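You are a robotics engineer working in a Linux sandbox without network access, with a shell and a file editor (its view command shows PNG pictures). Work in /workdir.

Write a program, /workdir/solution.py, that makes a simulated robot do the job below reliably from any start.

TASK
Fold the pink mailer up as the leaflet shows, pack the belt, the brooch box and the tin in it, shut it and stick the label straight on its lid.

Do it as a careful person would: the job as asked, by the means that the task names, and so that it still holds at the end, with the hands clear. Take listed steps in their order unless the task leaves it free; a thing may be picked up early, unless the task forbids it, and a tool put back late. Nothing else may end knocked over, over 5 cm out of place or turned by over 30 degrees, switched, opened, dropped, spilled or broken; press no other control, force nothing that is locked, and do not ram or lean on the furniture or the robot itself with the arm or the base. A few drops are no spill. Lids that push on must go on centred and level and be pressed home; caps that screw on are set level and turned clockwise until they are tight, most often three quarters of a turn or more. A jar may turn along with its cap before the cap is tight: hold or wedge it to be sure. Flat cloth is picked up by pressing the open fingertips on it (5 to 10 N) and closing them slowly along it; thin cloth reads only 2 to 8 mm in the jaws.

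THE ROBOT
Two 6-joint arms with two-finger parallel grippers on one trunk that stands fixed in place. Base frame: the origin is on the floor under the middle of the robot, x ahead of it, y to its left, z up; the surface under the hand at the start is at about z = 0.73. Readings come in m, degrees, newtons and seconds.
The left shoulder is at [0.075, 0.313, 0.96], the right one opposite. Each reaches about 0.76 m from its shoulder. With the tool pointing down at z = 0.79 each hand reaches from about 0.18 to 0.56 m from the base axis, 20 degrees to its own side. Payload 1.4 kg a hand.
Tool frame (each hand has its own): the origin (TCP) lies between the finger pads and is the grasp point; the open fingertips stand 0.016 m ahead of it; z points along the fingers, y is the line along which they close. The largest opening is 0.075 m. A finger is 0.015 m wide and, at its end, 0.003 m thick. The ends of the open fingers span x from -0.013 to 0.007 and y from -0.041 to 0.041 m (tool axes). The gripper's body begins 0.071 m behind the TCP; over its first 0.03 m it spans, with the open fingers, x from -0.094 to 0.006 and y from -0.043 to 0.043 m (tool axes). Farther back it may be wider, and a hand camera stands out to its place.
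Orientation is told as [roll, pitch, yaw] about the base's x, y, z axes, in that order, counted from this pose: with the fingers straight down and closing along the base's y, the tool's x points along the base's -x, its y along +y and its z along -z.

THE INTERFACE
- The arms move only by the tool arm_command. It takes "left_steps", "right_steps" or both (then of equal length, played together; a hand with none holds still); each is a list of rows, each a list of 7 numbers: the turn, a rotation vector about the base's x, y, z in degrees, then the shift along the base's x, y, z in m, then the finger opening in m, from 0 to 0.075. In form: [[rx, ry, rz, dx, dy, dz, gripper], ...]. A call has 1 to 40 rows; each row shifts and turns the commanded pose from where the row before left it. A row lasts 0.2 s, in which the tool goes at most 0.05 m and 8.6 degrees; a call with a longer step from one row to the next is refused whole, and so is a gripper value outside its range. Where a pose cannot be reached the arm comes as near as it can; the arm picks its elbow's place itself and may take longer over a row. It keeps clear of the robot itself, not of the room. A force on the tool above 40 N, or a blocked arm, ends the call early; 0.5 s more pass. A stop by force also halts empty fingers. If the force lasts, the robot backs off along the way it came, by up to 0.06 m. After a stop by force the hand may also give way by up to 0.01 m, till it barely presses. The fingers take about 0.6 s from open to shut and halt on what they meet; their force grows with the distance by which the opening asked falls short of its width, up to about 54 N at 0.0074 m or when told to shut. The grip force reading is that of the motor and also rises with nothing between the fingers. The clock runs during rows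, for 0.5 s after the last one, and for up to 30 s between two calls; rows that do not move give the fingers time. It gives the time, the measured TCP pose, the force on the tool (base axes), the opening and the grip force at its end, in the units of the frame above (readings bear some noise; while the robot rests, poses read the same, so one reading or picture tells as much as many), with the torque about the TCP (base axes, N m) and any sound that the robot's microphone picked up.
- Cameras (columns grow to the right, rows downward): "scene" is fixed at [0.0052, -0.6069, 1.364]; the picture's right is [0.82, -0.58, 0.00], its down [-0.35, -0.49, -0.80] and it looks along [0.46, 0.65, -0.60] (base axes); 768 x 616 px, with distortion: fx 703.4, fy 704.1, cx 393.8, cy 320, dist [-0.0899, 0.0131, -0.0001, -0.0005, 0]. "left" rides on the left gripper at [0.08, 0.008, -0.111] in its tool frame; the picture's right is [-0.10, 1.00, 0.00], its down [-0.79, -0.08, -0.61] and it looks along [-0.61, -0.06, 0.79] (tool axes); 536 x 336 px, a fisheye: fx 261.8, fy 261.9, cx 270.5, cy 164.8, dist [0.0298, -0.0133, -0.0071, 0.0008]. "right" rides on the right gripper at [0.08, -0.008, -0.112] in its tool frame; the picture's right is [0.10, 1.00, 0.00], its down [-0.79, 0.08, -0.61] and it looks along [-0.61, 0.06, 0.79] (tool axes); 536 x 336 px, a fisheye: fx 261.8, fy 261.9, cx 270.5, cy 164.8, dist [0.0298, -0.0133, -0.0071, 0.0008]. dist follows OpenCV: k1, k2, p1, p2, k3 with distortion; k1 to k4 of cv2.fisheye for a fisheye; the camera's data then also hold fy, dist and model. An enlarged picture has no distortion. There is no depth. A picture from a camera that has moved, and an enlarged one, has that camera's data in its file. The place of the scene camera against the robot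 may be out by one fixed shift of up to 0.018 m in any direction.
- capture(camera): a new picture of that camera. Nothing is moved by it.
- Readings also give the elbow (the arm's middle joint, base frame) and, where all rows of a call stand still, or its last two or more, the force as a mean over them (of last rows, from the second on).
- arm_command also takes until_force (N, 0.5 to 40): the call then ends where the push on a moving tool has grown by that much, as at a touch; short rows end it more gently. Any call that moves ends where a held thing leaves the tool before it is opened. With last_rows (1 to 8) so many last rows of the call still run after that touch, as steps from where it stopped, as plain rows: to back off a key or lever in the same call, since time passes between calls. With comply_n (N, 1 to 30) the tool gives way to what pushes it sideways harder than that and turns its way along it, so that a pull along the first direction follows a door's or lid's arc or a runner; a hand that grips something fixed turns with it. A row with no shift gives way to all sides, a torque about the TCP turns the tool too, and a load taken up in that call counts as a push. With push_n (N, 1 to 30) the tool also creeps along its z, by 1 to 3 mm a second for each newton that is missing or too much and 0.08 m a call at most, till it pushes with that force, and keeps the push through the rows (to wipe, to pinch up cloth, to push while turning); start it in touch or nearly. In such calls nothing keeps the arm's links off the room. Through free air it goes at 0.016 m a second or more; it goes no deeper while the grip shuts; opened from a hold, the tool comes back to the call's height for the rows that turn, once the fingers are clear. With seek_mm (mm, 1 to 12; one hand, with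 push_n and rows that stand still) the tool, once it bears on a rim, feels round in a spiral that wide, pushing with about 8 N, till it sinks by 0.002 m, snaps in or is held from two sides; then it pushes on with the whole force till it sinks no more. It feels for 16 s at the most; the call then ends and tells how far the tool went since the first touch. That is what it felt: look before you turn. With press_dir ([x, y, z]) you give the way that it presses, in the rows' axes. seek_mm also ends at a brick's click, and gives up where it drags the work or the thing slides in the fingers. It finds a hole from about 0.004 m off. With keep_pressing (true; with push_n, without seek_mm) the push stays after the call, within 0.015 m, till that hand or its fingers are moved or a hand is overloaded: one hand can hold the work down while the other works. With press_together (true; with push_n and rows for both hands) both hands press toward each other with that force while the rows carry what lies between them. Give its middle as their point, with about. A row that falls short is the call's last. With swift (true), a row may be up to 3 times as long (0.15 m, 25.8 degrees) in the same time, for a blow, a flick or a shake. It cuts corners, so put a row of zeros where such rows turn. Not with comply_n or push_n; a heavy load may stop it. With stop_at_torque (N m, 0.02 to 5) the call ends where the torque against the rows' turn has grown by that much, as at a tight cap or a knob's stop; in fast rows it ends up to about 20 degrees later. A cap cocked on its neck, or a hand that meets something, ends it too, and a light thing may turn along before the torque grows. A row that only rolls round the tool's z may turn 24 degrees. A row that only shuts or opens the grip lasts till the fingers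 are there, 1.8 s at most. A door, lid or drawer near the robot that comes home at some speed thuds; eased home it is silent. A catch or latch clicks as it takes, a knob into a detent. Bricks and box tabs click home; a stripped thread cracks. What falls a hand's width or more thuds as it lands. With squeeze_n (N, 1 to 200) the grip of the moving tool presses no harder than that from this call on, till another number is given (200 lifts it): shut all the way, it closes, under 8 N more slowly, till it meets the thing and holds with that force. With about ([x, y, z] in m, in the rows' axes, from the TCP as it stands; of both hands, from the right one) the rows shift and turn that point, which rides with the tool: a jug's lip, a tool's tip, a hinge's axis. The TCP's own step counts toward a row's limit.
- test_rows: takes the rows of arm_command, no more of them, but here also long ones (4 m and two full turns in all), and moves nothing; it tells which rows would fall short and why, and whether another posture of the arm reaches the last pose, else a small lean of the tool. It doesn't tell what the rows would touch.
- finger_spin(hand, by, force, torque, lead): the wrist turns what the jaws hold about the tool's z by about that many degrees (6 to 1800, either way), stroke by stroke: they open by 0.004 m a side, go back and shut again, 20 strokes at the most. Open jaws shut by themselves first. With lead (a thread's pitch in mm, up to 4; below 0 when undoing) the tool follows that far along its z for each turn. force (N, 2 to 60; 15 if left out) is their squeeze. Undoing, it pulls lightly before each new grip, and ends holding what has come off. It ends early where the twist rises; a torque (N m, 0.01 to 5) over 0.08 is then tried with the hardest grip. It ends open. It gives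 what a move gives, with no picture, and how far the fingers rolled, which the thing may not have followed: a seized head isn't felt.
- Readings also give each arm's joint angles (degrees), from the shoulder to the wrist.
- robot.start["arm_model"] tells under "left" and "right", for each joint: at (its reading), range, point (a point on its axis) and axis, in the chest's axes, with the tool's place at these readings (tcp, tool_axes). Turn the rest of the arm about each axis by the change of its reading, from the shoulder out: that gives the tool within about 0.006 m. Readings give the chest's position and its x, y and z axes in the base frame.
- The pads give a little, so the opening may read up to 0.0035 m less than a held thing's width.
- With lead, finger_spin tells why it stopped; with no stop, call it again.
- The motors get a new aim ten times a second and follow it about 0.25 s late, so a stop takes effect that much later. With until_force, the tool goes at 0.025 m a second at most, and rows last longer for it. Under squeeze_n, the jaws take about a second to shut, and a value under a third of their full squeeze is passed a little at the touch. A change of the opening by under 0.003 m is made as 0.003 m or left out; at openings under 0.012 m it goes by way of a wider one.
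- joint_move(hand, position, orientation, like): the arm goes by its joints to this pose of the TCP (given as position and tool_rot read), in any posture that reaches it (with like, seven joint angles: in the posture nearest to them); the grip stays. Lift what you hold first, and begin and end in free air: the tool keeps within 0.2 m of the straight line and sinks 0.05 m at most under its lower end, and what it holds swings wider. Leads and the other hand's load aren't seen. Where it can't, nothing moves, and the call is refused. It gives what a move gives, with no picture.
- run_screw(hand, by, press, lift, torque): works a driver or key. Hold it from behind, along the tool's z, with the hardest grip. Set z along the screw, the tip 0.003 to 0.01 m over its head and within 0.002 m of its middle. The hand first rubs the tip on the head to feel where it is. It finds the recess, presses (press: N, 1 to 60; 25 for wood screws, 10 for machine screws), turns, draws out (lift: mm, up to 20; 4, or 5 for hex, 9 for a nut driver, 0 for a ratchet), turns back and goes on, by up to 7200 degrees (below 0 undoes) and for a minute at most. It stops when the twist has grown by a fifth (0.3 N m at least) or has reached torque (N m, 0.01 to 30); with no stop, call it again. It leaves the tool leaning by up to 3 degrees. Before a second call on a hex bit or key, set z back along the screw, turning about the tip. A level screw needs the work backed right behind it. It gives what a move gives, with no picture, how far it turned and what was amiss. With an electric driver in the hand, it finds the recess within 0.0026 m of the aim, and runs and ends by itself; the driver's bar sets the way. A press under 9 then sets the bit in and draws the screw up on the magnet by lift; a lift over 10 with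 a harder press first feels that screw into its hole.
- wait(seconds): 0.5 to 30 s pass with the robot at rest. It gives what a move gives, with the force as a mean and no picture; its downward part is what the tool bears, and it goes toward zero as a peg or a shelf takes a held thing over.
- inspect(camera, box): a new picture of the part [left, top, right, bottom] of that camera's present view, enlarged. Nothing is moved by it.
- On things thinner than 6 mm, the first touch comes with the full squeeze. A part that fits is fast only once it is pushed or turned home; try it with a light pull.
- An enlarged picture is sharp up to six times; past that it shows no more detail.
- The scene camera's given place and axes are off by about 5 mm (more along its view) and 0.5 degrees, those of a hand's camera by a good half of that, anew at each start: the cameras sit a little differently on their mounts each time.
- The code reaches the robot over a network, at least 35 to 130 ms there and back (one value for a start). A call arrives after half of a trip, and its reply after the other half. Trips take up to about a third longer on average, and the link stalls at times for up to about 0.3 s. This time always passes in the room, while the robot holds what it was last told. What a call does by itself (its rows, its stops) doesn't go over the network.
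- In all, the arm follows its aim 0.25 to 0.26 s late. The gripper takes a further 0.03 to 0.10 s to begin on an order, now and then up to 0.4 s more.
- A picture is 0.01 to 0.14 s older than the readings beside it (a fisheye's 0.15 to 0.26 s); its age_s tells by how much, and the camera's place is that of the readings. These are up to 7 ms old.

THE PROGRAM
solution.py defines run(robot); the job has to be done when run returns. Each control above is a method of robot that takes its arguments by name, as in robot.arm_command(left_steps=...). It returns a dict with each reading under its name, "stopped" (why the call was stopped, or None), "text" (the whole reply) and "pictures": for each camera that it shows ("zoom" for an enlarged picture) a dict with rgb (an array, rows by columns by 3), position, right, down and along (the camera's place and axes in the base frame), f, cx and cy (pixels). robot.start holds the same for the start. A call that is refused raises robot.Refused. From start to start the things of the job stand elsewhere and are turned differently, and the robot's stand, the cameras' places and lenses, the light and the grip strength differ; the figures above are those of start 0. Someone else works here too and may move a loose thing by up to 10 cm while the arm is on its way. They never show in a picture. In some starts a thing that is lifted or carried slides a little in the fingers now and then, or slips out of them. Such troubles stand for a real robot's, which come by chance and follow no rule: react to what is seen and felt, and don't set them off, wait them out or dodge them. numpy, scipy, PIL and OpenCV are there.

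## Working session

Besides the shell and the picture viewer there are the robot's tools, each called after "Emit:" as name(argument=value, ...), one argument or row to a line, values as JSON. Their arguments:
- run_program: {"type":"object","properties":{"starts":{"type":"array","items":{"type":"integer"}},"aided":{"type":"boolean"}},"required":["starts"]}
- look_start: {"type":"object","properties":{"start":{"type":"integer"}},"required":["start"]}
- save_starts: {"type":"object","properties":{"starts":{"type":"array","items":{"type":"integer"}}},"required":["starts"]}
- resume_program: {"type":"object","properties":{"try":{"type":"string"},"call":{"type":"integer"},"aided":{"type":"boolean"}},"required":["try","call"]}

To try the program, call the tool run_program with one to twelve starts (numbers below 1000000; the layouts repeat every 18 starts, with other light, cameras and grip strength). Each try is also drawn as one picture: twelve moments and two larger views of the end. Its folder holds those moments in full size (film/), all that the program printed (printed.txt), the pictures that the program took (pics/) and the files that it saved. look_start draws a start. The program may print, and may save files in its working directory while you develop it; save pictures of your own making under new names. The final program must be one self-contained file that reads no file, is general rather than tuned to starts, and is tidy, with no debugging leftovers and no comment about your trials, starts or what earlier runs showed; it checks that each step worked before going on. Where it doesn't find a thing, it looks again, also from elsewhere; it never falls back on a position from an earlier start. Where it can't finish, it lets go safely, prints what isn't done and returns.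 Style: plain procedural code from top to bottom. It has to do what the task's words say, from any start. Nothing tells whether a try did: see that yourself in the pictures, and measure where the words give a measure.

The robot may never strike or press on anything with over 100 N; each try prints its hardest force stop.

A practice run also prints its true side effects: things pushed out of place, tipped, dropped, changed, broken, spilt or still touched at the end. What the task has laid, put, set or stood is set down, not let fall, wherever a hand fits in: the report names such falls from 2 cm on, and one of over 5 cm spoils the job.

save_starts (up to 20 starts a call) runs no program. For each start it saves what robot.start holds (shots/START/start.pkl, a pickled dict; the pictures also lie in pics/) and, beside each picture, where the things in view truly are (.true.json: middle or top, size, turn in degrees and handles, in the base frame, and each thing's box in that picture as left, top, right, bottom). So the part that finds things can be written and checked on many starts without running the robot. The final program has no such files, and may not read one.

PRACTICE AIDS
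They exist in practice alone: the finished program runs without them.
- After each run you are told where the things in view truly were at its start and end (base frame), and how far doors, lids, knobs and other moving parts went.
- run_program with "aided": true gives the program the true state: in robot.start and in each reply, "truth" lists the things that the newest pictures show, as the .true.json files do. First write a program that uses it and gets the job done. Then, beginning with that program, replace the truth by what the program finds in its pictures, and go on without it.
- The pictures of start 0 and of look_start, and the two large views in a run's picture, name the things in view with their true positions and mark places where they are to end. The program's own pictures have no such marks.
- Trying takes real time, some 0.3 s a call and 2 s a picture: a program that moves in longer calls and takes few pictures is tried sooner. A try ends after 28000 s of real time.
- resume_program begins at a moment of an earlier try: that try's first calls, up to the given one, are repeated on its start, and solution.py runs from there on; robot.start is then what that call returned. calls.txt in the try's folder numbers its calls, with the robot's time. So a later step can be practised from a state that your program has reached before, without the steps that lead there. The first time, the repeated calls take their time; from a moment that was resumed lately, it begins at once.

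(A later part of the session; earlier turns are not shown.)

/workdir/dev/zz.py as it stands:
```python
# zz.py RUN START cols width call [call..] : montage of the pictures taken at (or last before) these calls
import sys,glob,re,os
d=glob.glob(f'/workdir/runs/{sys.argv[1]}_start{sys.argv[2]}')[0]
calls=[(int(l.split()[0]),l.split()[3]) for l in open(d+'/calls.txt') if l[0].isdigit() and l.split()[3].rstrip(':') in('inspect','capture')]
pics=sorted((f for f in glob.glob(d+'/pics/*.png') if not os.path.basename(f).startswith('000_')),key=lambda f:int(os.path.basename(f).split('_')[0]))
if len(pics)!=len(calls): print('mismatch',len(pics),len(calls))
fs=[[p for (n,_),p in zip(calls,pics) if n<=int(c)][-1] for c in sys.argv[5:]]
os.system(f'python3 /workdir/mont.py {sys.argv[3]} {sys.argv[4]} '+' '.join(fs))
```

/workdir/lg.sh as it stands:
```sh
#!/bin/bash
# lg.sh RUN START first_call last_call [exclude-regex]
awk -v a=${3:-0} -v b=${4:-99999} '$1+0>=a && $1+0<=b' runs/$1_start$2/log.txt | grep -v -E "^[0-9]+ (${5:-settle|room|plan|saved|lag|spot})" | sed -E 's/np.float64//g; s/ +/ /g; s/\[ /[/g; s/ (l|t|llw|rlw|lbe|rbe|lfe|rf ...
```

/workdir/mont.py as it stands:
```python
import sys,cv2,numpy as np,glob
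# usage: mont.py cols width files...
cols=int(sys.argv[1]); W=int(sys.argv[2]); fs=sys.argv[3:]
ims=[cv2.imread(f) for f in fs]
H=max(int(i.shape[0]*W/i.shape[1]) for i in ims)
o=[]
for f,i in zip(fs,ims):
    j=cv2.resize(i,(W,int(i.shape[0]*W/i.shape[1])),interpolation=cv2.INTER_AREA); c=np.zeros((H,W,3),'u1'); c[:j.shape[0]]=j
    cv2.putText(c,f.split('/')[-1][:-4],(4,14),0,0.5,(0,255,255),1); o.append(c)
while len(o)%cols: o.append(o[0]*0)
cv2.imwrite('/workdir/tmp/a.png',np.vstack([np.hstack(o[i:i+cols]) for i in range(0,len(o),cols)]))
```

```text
truly, at the end (base frame, m): label middle [0.367, -0.062, 0.792], turned -86.0 degrees; label feeder middle [0.357, -0.478, 0.767], turned -100.0 degrees; order tray middle [0.356, 0.217, 0.736], turned -90.0 degrees; pink mailer right wall top middle [0.37, -0.124, 0.793], turned to 89.3 degrees (shut 90.0, open 0.0); pink mailer right outer wall middle [0.371, -0.128, 0.762], turned to 89.5 degrees (shut 90.0, open 0.0); pink mailer right inner wall middle [0.37, -0.121, 0.763], turned to 90.1 degrees (shut 90.0, open 0.0); pink mailer left wall top middle [0.355, 0.045, 0.793], turned to 80.7 degrees (shut 90.0, open 0.0); pink mailer left outer wall middle [0.355, 0.049, 0.762], turned to 89.6 degrees (shut 90.0, open 0.0); pink mailer left inner wall middle [0.355, 0.042, 0.764], turned to 98.5 degrees (shut 90.0, open 0.0); pink mailer front wall middle [0.309, -0.044, 0.762], turned to 89.3 degrees (shut 90.0, open 0.0); pink mailer lid middle [0.363, -0.039, 0.79], turned to 91.4 degrees (shut 90.0, open 0.0); pink mailer back wall middle [0.416, -0.035, 0.762], turned to 91.1 degrees (shut 90.0, open 0.0)
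truly, parts that move: pink mailer right outer wall turns from 90 (shut) to 0 (open) degrees: -0 at the start, -0 to 90.4 on the way, 89.5 at the end; pink mailer back wall turns from 90 (shut) to 0 (open) degrees: -0 at the start, -1.2 to 141.2 on the way, 91.1 at the end; pink mailer right back ear turns from 90 (shut) to 0 (open) degrees: 0 at the start, -10.3 to 156.2 on the way, 89.5 at the end; pink mailer right wall top turns from 90 (shut) to 0 (open) degrees: 0 at the start, -0.4 to 97.9 on the way, 89.3 at the end; pink mailer front wall turns from 90 (shut) to 0 (open) degrees: 0 at the start, -0.5 to 138.6 on the way, 89.3 at the end; pink mailer right front ear turns from 90 (shut) to 0 (open) degrees: -0 at the start, -7.7 to 159.9 on the way, 89.5 at the end; pink mailer right inner wall turns from 90 (shut) to 0 (open) degrees: 0 at the start, 0 to 111.7 on the way, 90.1 at the end; pink mailer lid turns from 90 (shut) to 0 (open) degrees: -0 at the start, -1.8 to 91.4 on the way, 91.4 at the end
Trouble: the arms cannot make a move: right hand would fall short: row 21, 22 (row 21: the arm would meet the other arm; short by 0.008 m and 0.0 degrees; another posture of the arm reaches the last pose)

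start 50: the program ran to its end; ended at 2213 s after 1854 calls; force stops 1, the hardest at 40 N; side effects: none; picture: runs/083_start50/film.png
truly, at the start (base frame, m): pink mailer middle [0.433, -0.158, 0.731], turned -78.0 degrees; belt middle [0.397, 0.133, 0.744], turned 3.0 degrees; pink mailer inside top [0.437, -0.157, 0.733], turned -78.0 degrees; brooch box middle [0.393, 0.213, 0.744], turned 7.0 degrees; tin middle [0.389, 0.293, 0.744], turned 3.0 degrees; label middle [0.428, -0.461, 0.805], turned -113.0 degrees; pink mailer front wall middle [0.351, -0.176, 0.731], turned to 0.0 degrees (shut 90.0, open 0.0); pink mailer left inner wall middle [0.394, 0.024, 0.731], turned to 0.0 degrees (shut 90.0, open 0.0); pink mailer left front ear middle [0.329, -0.069, 0.731], turned to -0.0 degrees (shut 90.0, open 0.0); pink mailer right front ear middle [0.375, -0.282, 0.731], turned to -0.0 degrees (shut 90.0, open 0.0); pink mailer left wall top middle [0.401, -0.009, 0.731], turned to 0.0 degrees (shut 90.0, open 0.0); pink mailer left outer wall middle [0.408, -0.042, 0.731], turned to -0.0 degrees (shut 90.0, open 0.0); pink mailer right outer wall middle [0.458, -0.275, 0.731], turned to -0.0 degrees (shut 90.0, open 0.0); order tray middle [0.393, 0.213, 0.736], turned 3.0 degrees; pink mailer back wall middle [0.516, -0.141, 0.731], turned to -0.0 degrees (shut 90.0, open 0.0); pink mailer right wall top middle [0.465, -0.308, 0.731], turned to 0.0 degrees (shut 90.0, open 0.0)
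truly, at the end (base frame, m): label middle [0.36, -0.05, 0.792], turned -92.0 degrees; label feeder middle [0.469, -0.479, 0.767], turned -113.0 degrees; order tray middle [0.393, 0.213, 0.736], turned 3.0 degrees; pink mailer right wall top middle [0.357, -0.11, 0.793], turned to 88.1 degrees (shut 90.0, open 0.0); pink mailer right outer wall middle [0.357, -0.113, 0.762], turned to 89.5 degrees (shut 90.0, open 0.0); pink mailer right inner wall middle [0.357, -0.106, 0.763], turned to 91.2 degrees (shut 90.0, open 0.0); pink mailer right lid wing middle [0.358, -0.1, 0.768], turned to 95.5 degrees (shut 90.0, open 0.0); pink mailer left wall top middle [0.366, 0.06, 0.793], turned to 87.1 degrees (shut 90.0, open 0.0); pink mailer left outer wall middle [0.366, 0.063, 0.762], turned to 89.6 degrees (shut 90.0, open 0.0); pink mailer left inner wall middle [0.366, 0.056, 0.763], turned to 92.3 degrees (shut 90.0, open 0.0); pink mailer left lid wing middle [0.367, 0.051, 0.768], turned to 92.2 degrees (shut 90.0, open 0.0); pink mailer lid middle [0.362, -0.025, 0.79], turned to 91.4 degrees (shut 90.0, open 0.0); pink mailer front wall middle [0.307, -0.022, 0.762], turned to 89.3 degrees (shut 90.0, open 0.0); pink mailer tuck flap middle [0.31, -0.022, 0.761], turned to 88.2 degrees (shut 90.0, open 0.0); pink mailer back wall middle [0.415, -0.028, 0.762], turned to 91.1 degrees (shut 90.0, open 0.0)
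truly, parts that move: pink mailer front wall turns from 90 (shut) to 0 (open) degrees: 0 at the start, 0 to 141.3 on the way, 89.3 at the end; pink mailer left inner wall turns from 90 (shut) to 0 (open) degrees: 0 at the start, 0 to 108.7 on the way, 92.3 at the end; pink mailer left front ear turns from 90 (shut) to 0 (open) degrees: -0 at the start, -13.2 to 158.3 on the way, 89.5 at the end; pink mailer right front ear turns from 90 (shut) to 0 (open) degrees: -0 at the start, -13.2 to 163.3 on the way, 89.5 at the end; pink mailer left wall top turns from 90 (shut) to 0 (open) degrees: 0 at the start, -0.2 to 92 on the way, 87.1 at the end; pink mailer left outer wall turns from 90 (shut) to 0 (open) degrees: -0 at the start, -1.7 to 90.4 on the way, 89.6 at the end; pink mailer right outer wall turns from 90 (shut) to 0 (open) degrees: -0 at the start, -0.2 to 90.4 on the way, 89.5 at the end; pink mailer back wall turns from 90 (shut) to 0 (open) degrees: -0 at the start, -0.1 to 141.7 on the way, 91.1 at the end

start 56: the program ran to its end; ended at 2437 s after 1933 calls; force stops 0; side effects: none; picture: runs/083_start56/film.png
truly, at the start (base frame, m): pink mailer middle [0.272, 0.052, 0.731], turned -105.0 degrees; belt middle [0.188, 0.49, 0.744], turned -145.0 degrees; pink mailer inside top [0.276, 0.051, 0.733], turned -105.0 degrees; brooch box middle [0.234, 0.425, 0.744], turned -141.0 degrees; tin middle [0.28, 0.36, 0.744], turned -145.0 degrees; label middle [0.34, -0.265, 0.805], turned -69.0 degrees; label feeder middle [0.382, -0.249, 0.767], turned -69.0 degrees; pink mailer left inner wall middle [0.322, 0.231, 0.731], turned to 0.0 degrees (shut 90.0, open 0.0); pink mailer left wall top middle [0.313, 0.199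, 0.731], turned to 0.0 degrees (shut 90.0, open 0.0); pink mailer left front ear middle [0.221, 0.179, 0.731], turned to -0.0 degrees (shut 90.0, open 0.0); pink mailer left outer wall middle [0.304, 0.167, 0.731], turned to -0.0 degrees (shut 90.0, open 0.0); order tray middle [0.234, 0.425, 0.736], turned -145.0 degrees; pink mailer left back ear middle [0.381, 0.135, 0.731], turned to 0.0 degrees (shut 90.0, open 0.0); yellow t-shirt middle [0.485, -0.475, 0.736], its own corners (two of the hem, then the upper outer ends) [[0.319, -0.599, 0.732], [0.651, -0.599, 0.732], [0.554, -0.496, 0.735], [0.416, -0.491, 0.735]], the middle of its top edge [0.485, -0.575, 0.736], 51% lying open; pink mailer front wall middle [0.191, 0.074, 0.731], turned to 0.0 degrees (shut 90.0, open 0.0); pink mailer right inner wall middle [0.223, -0.128, 0.731], turned to 0.0 degrees (shut 90.0, open 0.0)
truly, at the end (base frame, m): label middle [0.393, -0.011, 0.792], turned -77.0 degrees; order tray middle [0.234, 0.425, 0.736], turned -145.0 degrees; label feeder middle [0.382, -0.249, 0.767], turned -69.0 degrees; pink mailer left wall top middle [0.351, 0.115, 0.793], turned to 88.8 degrees (shut 90.0, open 0.0); yellow t-shirt middle [0.485, -0.475, 0.736], its own corners (two of the hem, then the upper outer ends) [[0.319, -0.599, 0.732], [0.651, -0.599, 0.732], [0.554, -0.496, 0.735], [0.416, -0.491, 0.735]], the middle of its top edge [0.485, -0.575, 0.736], 51% lying open; pink mailer left outer wall middle [0.351, 0.118, 0.762], turned to 89.5 degrees (shut 90.0, open 0.0); pink mailer left inner wall middle [0.352, 0.111, 0.763], turned to 90.5 degrees (shut 90.0, open 0.0); pink mailer left lid wing middle [0.355, 0.108, 0.768], turned to 89.1 degrees (shut 90.0, open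 0.0); pink mailer right wall top middle [0.398, -0.049, 0.793], turned to 87.5 degrees (shut 90.0, open 0.0); pink mailer lid middle [0.375, 0.033, 0.79], turned to 91.4 degrees (shut 90.0, open 0.0); pink mailer right outer wall middle [0.399, -0.052, 0.762], turned to 89.5 degrees (shut 90.0, open 0.0); pink mailer right inner wall middle [0.397, -0.045, 0.763], turned to 91.9 degrees (shut 90.0, open 0.0); pink mailer front wall middle [0.322, 0.018, 0.762], turned to 89.3 degrees (shut 90.0, open 0.0); pink mailer tuck flap middle [0.325, 0.019, 0.761], turned to 88.2 degrees (shut 90.0, open 0.0); pink mailer back wall middle [0.426, 0.047, 0.762], turned to 91.1 degrees (shut 90.0, open 0.0)
truly, parts that move: pink mailer left inner wall turns from 90 (shut) to 0 (open) degrees: 0 at the start, 0 to 108.7 on the way, 90.5 at the end; pink mailer left wall top turns from 90 (shut) to 0 (open) degrees: 0 at the start, -0.2 to 91 on the way, 88.8 at the end; pink mailer left front ear turns from 90 (shut) to 0 (open) degrees: -0 at the start, -18.3 to 160 on the way, 89.5 at the end; pink mailer left outer wall turns from 90 (shut) to 0 (open) degrees: -0 at the start, -0.3 to 90.4 on the way, 89.5 at the end; pink mailer left back ear turns from 90 (shut) to 0 (open) degrees: 0 at the start, -12.9 to 155.9 on the way, 89.5 at the end; pink mailer front wall turns from 90 (shut) to 0 (open) degrees: 0 at the start, 0 to 143 on the way, 89.3 at the end; pink mailer right inner wall turns from 90 (shut) to 0 (open) degrees: 0 at the start, -0.3 to 105.4 on the way, 91.9 at the end; pink mailer right wall top turns from 90 (shut) to 0 (open) degrees: 0 at the start, -0.3 to 98.6 on the way, 87.5 at the end
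Trouble: the belt slipped out of the fingers

start 57: the program ran to its end; ended at 2032 s after 1751 calls; force stops 0; side effects: none; picture: runs/083_start57/film.png
truly, at the start (base frame, m): pink mailer middle [0.342, -0.03, 0.731], turned -108.0 degrees; belt middle [0.349, 0.296, 0.744], turned -5.0 degrees; pink mailer inside top [0.346, -0.031, 0.733], turned -108.0 degrees; brooch box middle [0.355, 0.376, 0.744], turned -1.0 degrees; tin middle [0.362, 0.456, 0.744], turned -5.0 degrees; label middle [0.427, -0.259, 0.805], turned -116.0 degrees; order tray middle [0.355, 0.376, 0.736], turned -5.0 degrees; pink mailer left inner wall middle [0.401, 0.147, 0.731], turned to 0.0 degrees (shut 90.0, open 0.0); pink mailer front wall middle [0.262, -0.004, 0.731], turned to 0.0 degrees (shut 90.0, open 0.0); pink mailer right front ear middle [0.229, -0.107, 0.731], turned to -0.0 degrees (shut 90.0, open 0.0); pink mailer right outer wall middle [0.305, -0.143, 0.731], turned to -0.0 degrees (shut 90.0, open 0.0); pink mailer left wall top middle [0.39, 0.115, 0.731], turned to 0.0 degrees (shut 90.0, open 0.0); pink mailer left front ear middle [0.298, 0.099, 0.731], turned to -0.0 degrees (shut 90.0, open 0.0); pink mailer right wall top middle [0.294, -0.175, 0.731], turned to 0.0 degrees (shut 90.0, open 0.0); pink mailer left outer wall middle [0.38, 0.083, 0.731], turned to -0.0 degrees (shut 90.0, open 0.0); pink mailer right inner wall middle [0.284, -0.207, 0.731], turned to 0.0 degrees (shut 90.0, open 0.0)
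truly, at the end (base frame, m): pink mailer middle [0.399, -0.006, 0.731], turned -92.0 degrees; label middle [0.4, -0.032, 0.792], turned -92.0 degrees; order tray middle [0.354, 0.376, 0.736], turned -5.0 degrees; label feeder middle [0.468, -0.278, 0.767], turned -116.0 degrees; pink mailer right wall top middle [0.396, -0.091, 0.793], turned to 87.4 degrees (shut 90.0, open 0.0); pink mailer left wall top middle [0.402, 0.079, 0.793], turned to 83.0 degrees (shut 90.0, open 0.0); pink mailer right outer wall middle [0.396, -0.095, 0.762], turned to 89.5 degrees (shut 90.0, open 0.0); pink mailer left outer wall middle [0.402, 0.082, 0.762], turned to 89.6 degrees (shut 90.0, open 0.0); pink mailer right inner wall middle [0.396, -0.088, 0.763], turned to 92.0 degrees (shut 90.0, open 0.0); pink mailer right lid wing middle [0.398, -0.084, 0.768], turned to 89.0 degrees (shut 90.0, open 0.0); pink mailer left inner wall middle [0.402, 0.075, 0.763], turned to 96.3 degrees (shut 90.0, open 0.0); pink mailer left lid wing middle [0.403, 0.07, 0.768], turned to 91.9 degrees (shut 90.0, open 0.0); yellow t-shirt middle [0.585, -0.525, 0.736], its own corners (two of the hem, then the upper outer ends) [[0.419, -0.649, 0.732], [0.751, -0.649, 0.732], [0.654, -0.546, 0.735], [0.516, -0.541, 0.735]], the middle of its top edge [0.585, -0.625, 0.736], 51% lying open; pink mailer front wall middle [0.345, -0.004, 0.762], turned to 89.3 degrees (shut 90.0, open 0.0); pink mailer tuck flap middle [0.348, -0.004, 0.761], turned to 88.2 degrees (shut 90.0, open 0.0); pink mailer lid middle [0.4, -0.006, 0.79], turned to 91.4 degrees (shut 90.0, open 0.0)
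truly, parts that move: pink mailer left inner wall turns from 90 (shut) to 0 (open) degrees: 0 at the start, 0 to 110.4 on the way, 96.3 at the end; pink mailer front wall turns from 90 (shut) to 0 (open) degrees: 0 at the start, 0 to 136.9 on the way, 89.3 at the end; pink mailer right front ear turns from 90 (shut) to 0 (open) degrees: -0 at the start, -4.4 to 161.9 on the way, 89.5 at the end; pink mailer right outer wall turns from 90 (shut) to 0 (open) degrees: -0 at the start, -1.3 to 90.4 on the way, 89.5 at the end; pink mailer left wall top turns from 90 (shut) to 0 (open) degrees: 0 at the start, -0.2 to 84.5 on the way, 83 at the end; pink mailer left front ear turns from 90 (shut) to 0 (open) degrees: -0 at the start, -4.4 to 153.6 on the way, 89.5 at the end; pink mailer right wall top turns from 90 (shut) to 0 (open) degrees: 0 at the start, -0.2 to 98 on the way, 87.4 at the end; pink mailer left outer wall turns from 90 (shut) to 0 (open) degrees: -0 at the start, -0 to 90.3 on the way, 89.6 at the end
Trouble: the brooch box is not where it was
```

```bash
cd /workdir
for s in 40 47; do echo "== $s"; n=$(grep "===== 10" runs/083_start$s/log.txt | cut -d' ' -f1); W=150 ./lg.sh 083 $s $((n-1)) $((n+135)) | sed -E 's/ (bw|fw|lbe|rbe|lfe|rfe|liw|riw|low|row|lwt|rwt)=[0-9-]+//g'; done; grep -h -E "^[0-9]+ (brooch|belt|tin)" runs/083_start40/log.txt | tail -1
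```

```text
== 40
1564 LOOK 6 c=0.96 moved -0.6,1.0,0.2 l:3 t:71 rlw:94 | err -1.1,-0.1,-0.6 !lwt:90/82 !liw:90/98 | M[380 5 731] -76 t0 llw=94 low
1564 ===== 10 do_lid t=1789 real=1430
1564 place 34.7 [379.5 4.5 730.6] -76.6 0
1581 lid 44.0 r aim [0. 39. 165.1] is [1.4 35.3 153.5] M[380 5 731] -76 t0 llw=94 l=8 rlw=92 t=108
1584 lid 34.2 r aim [0. 35.6 145. ] is [2. 30.1 136.1] M[380 5 731] -76 t0 llw=94 l=8 rlw=92 t=132
1587 lid 34.4 r aim [0. 11. 134.5] is [1.3 8.9 128.8] M[378 3 731] -76 t0 llw=94 l=20 rlw=92 t=131
1590 lid 38.1 r aim [0. -10.5 114.3] is [0.8 -5.1 117.4] M[372 3 731] -78 t0 llw=94 l=26 rlw=92 t=134
1593 lid 41.2 r aim [0. -22.2 90.8] is [-0.6 -14.7 97. ] M[372 4 731] -78 t0 llw=94 l=42 rlw=92 t=135
1596 lid 44.8 r aim [0. -22.2 74.1] is [-2.4 -12.4 86.8] M[375 5 731] -77 t0 llw=94 l=48 rlw=92 t=134
1599 lid 48.2 r aim [0. -38.8 83.8] is [-1.5 -22.3 92.9] M[373 4 731] -77 t0 llw=94 l=54 rlw=92 t=121
1602 lid 53.2 r aim [0. -44. 64.] is [-2.7 -30.1 77.3] M[373 6 731] -77 t0 llw=94 l=73 rlw=92 t=109
1605 lid 53.8 r aim [0. -44. 64.] is [-2.2 -31.3 74.9] M[373 6 731] -77 t0 llw=94 l=76 rlw=92 t=107
1632 LOOK 6 c=0.92 moved -2.8,-13.3,-2.5 l:44 t:77 | err -0.8,-0.8,-0.1 !lwt:90/82 !liw:90/98 | M[367 5 731] -79 t0 llw=94
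1649 lid 49.3 r aim [0. -19.4 124.4] is [1.4 -25.9 115.3] M[368 5 731] -79 t0 llw=94 l=49 rlw=92 t=82
1652 lid 37.5 r aim [0. -9.7 108.6] is [2.3 -14.5 101.6] M[383 7 731] -79 t0 llw=94 l=58 rlw=92 t=90
1655 lid 40.6 r aim [-0. -22.2 90.7] is [1.4 -23.3 86.2] M[384 7 731] -79 t0 llw=94 l=68 rlw=92 t=85
1658 lid 46.8 r aim [0. -22.2 74.1] is [2.2 -25.5 68.3] M[385 7 731] -79 t0 llw=94 l=79 rlw=92 t=78
1661 lid 47.9 r aim [-0. -38.8 83.8] is [1.6 -35.4 79.1] M[378 6 731] -79 t0 llw=94 l=78 rlw=92 t=78
1664 lid 50.7 r aim [-0. -44. 64.] is [-0.4 -38.1 67.8] M[378 6 731] -79 t0 llw=94 l=86 rlw=92 t=57
1667 lid 50.7 r aim [-0. -44. 64.] is [-0.4 -37.7 67.8] M[378 6 731] -79 t0 llw=93 l=86 rlw=92 t=52
1694 LOOK 6 c=0.94 moved 0.9,7.6,0.0 l:54 t:60 | err -0.4,-1.3,-0.1 !lwt:90/81 !liw:90/98 | M[375 6 731] -79 t0 llw=93 rfe
== 47
1484 LOOK 6 c=0.96 moved -0.5,1.2,0.0 l:-2 t:73 rlw:95 | err -1.4,0.9,-0.5 | M[378 -30 731] -92 t0 llw=90 rlw=95 rw
1484 ===== 10 do_lid t=1783 real=1433
1484 place 41.9 [369.8 -28.7 730.4] -92.0 0
1501 lid 44.8 r aim [0. 39.2 162. ] is [1.1 33.8 152.5] M[378 -30 731] -92 t0 llw=90 l=3 rlw=95 t=109
1504 lid 34.9 r aim [-0. 35.9 142.7] is [1.2 30.9 136.6] M[378 -30 731] -92 t0 llw=90 l=6 rlw=94 t=132
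1507 lid 35.2 r aim [-0. 11.6 132.9] is [0.5 7.1 129.2] M[374 -30 731] -92 t0 llw=90 l=19 rlw=94 t=131
1510 lid 37.1 r aim [-0. -9.9 113.5] is [0.6 -9.3 115.4] M[373 -29 731] -92 t0 llw=90 l=32 rlw=94 t=132
1513 lid 41.0 r aim [-0. -22.2 90.7] is [-1.8 -19.1 95. ] M[372 -29 731] -92 t0 llw=90 l=46 rlw=94 t=134
1516 lid 44.8 r aim [-0. -22.2 74.1] is [-3.2 -18.7 79.4] M[373 -28 731] -92 t0 llw=90 l=59 rlw=94 t=134
1519 lid 47.4 r aim [0. -38.8 83.8] is [-4.1 -27.2 91.3] M[366 -27 731] -92 t0 llw=90 l=56 rlw=94 t=126
1522 lid 51.2 r aim [-0. -44. 64.] is [-6.4 -26.8 83.7] M[367 -26 734] -92 t3 llw=90 l=67 rlw=94 t=121
1525 lid 51.8 r aim [-0. -44. 64.] is [-7.4 -20.3 79.9] M[369 -25 741] -93 t10 llw=90 l=77 rlw=94 t=120
1552 LOOK 6 c=0.97 moved -1.9,-18.9,0.3 l:42 t:78 | err -0.0,-0.9,-0.1 | M[361 -26 731] -92 t0 llw=90 rlw=94
1569 lid 48.6 r aim [-0. -17.8 126.5] is [1.2 -26.1 116.5] M[361 -26 731] -92 t0 llw=90 l=50 rlw=94 t=83
1572 lid 37.1 r aim [-0. -8.5 110.5] is [2. -14.4 101.9] M[380 -28 731] -92 t0 llw=90 l=59 rlw=94 t=88
1575 lid 40.3 r aim [0. -22.2 90.7] is [-0.4 -25.3 86.8] M[380 -28 731] -92 t0 llw=90 l=68 rlw=94 t=82
1578 lid 46.4 r aim [-0. -22.2 74.1] is [0.2 -27.5 69.7] M[381 -28 731] -92 t0 llw=90 l=78 rlw=94 t=78
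1581 lid 48.6 r aim [0. -38.8 83.8] is [-0.8 -38.3 78.3] M[375 -27 731] -93 t0 llw=90 l=79 rlw=94 t=78
1584 lid 52.5 r aim [0. -44. 64.] is [-2.3 -41.5 69.3] M[375 -27 731] -93 t0 llw=90 l=85 rlw=94 t=61
1587 lid 52.5 r aim [0. -44. 64.] is [-2.5 -41.2 67.3] M[375 -27 731] -93 t0 llw=90 l=86 rlw=94 t=52
1614 LOOK 6 c=0.95 moved 0.1,10.9,-1.2 l:53 t:61 | err -0.5,-1.0,-0.3 | M[372 -27 731] -93 t0 llw=90 rlw=94 
1250 belt[-47.  27.  11.] -48 t0 brooch box[42. 28. 11.] -69 t0 tin[ -6. -18.  12.] -44 t2
```

```bash
cd /workdir; for s in 41 42 43 44 48 50 56 57; do n=$(grep "===== 10" runs/083_start$s/log.txt | cut -d' ' -f1); echo "== $s" $(grep -E "^[0-9]+ (brooch|belt|tin)" runs/083_start$s/log.txt | tail -1 | sed -E 's/ +/ /g'); awk -v a=$n '$1>=a && $2=="lid"' runs/083_start$s/log.txt | sed -E 's/ +/ /g; s/\[ /[/g' | python3 -c "
import sys,re
o=[]
for l in sys.stdin:
    m=re.search(r'is \[(.*?)\]',l); p=[float(x) for x in m[1].split()]; g=lambda k:(re.search(r' '+k+r'=(-?\d+)',l) or [0,'?'])[1]
    o.append(f\"{g('l')}/{g('t')}\")
print(' '.join(o[:20]), 'wings',g('llw'),g('rlw'))"; done; grep -h -E "^[0-9]+ (brooch|belt|tin)" runs/083_start47/log.txt | tail -1; python3 dev/zz.py 083 40 4 400 1590 1596 1599 1605
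```

```text
== 41 1195 belt[-43. 27. 11.] -93 t0 brooch box[45. 25. 11.] -69 t0 tin[ -5. -19. 11.] -96 t1
4/102 4/130 20/130 30/132 46/132 57/132 57/124 71/111 74/109 64/105 66/105 74/102 75/101 91/88 91/88 wings 89 92
== 42 1193 belt[-46. 27. 11.] -66 t0 brooch box[41. 26. 11.] -84 t0 tin[ -5. -22. 11.] -64 t1
5/102 7/128 21/126 34/124 55/123 71/111 75/102 91/88 91/88 wings 89 91
== 43 1217 belt[-44. 27. 11.] -3 t0 brooch box[40. 27. 11.] 5 t0 tin[ -4. -17. 12.] -1 t2
10/104 11/130 22/128 36/125 52/126 71/110 75/102 91/89 91/88 wings 89 89
== 44 1164 belt[-48. 28. 11.] 40 t0 brooch box[38. 28. 11.] 4 t0 tin[ -4. -17. 12.] 40 t2
4/102 6/129 21/128 34/127 50/127 68/122 68/105 90/89 91/88 wings 92 89
== 48 1270 belt[-45. 25. 11.] -10 t0 brooch box[40. 24. 11.] 14 t0 tin[ -5. -21. 11.] -90 t1
3/99 5/130 19/126 33/128 47/129 65/125 64/112 84/96 91/88 wings 94 93
== 50 1247 belt[-46. 27. 11.] 19 t0 brooch box[39. 25. 11.] 6 t0 tin[ -4. -21. 11.] 3 t1
3/96 5/124 20/123 34/124 52/126 66/122 67/105 87/92 91/88 wings 92 96
== 56 1469 belt[-45. 26. 11.] -121 t0 brooch box[41. 28. 11.] -69 t0 tin[ -6. -22. 11.] 165 t1
8/96 10/128 23/126 36/122 55/121 71/104 77/100 91/88 91/88 wings 89 91
== 57 1275 belt[-44. 29. 11.] 25 t0 brooch box[44. 25. 11.] -83 t0 tin[ -5. -20. 12.] -6 t2
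2/94 4/124 21/124 36/126 51/125 68/118 72/103 90/90 91/88 wings 92 89
1190 belt[-47.  27.  11.] -67 t0 brooch box[39. 29. 11.] -87 t0 tin[ -6. -24.  11.] -65 t1
```

View /workdir/tmp/a.png

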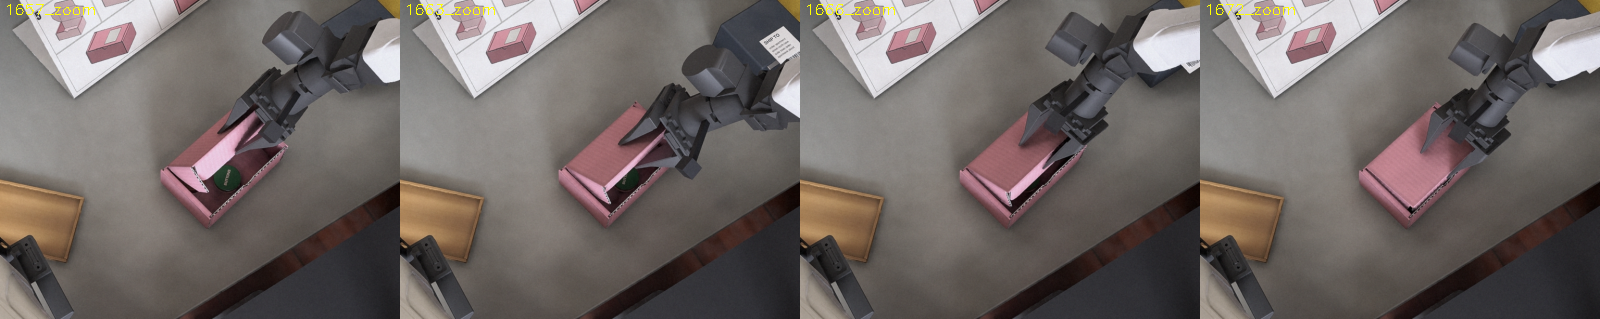

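```bash
cd /workdir; ls; wc -l src/*.py
```

```text
build.sh
dev
devwrap.py
dry.py
exp.py
exp2.py
exp3.py
lg.sh
lib0.py
mont.py
old
pics
r.sh
res.sh
runs
shots
solution.py
src
start0
tmp
vis0.py
   167 src/10_geometry.py
   203 src/20_motion.py
   359 src/30_model.py
   263 src/40_vision.py
   187 src/44_fit.py
    45 src/45_look.py
   144 src/47_things.py
    89 src/50_start.py
   193 src/60_moves.py
   188 src/70_place.py
   383 src/75_fold.py
   354 src/80_pack.py
    95 src/99_run.py
  2670 total
```

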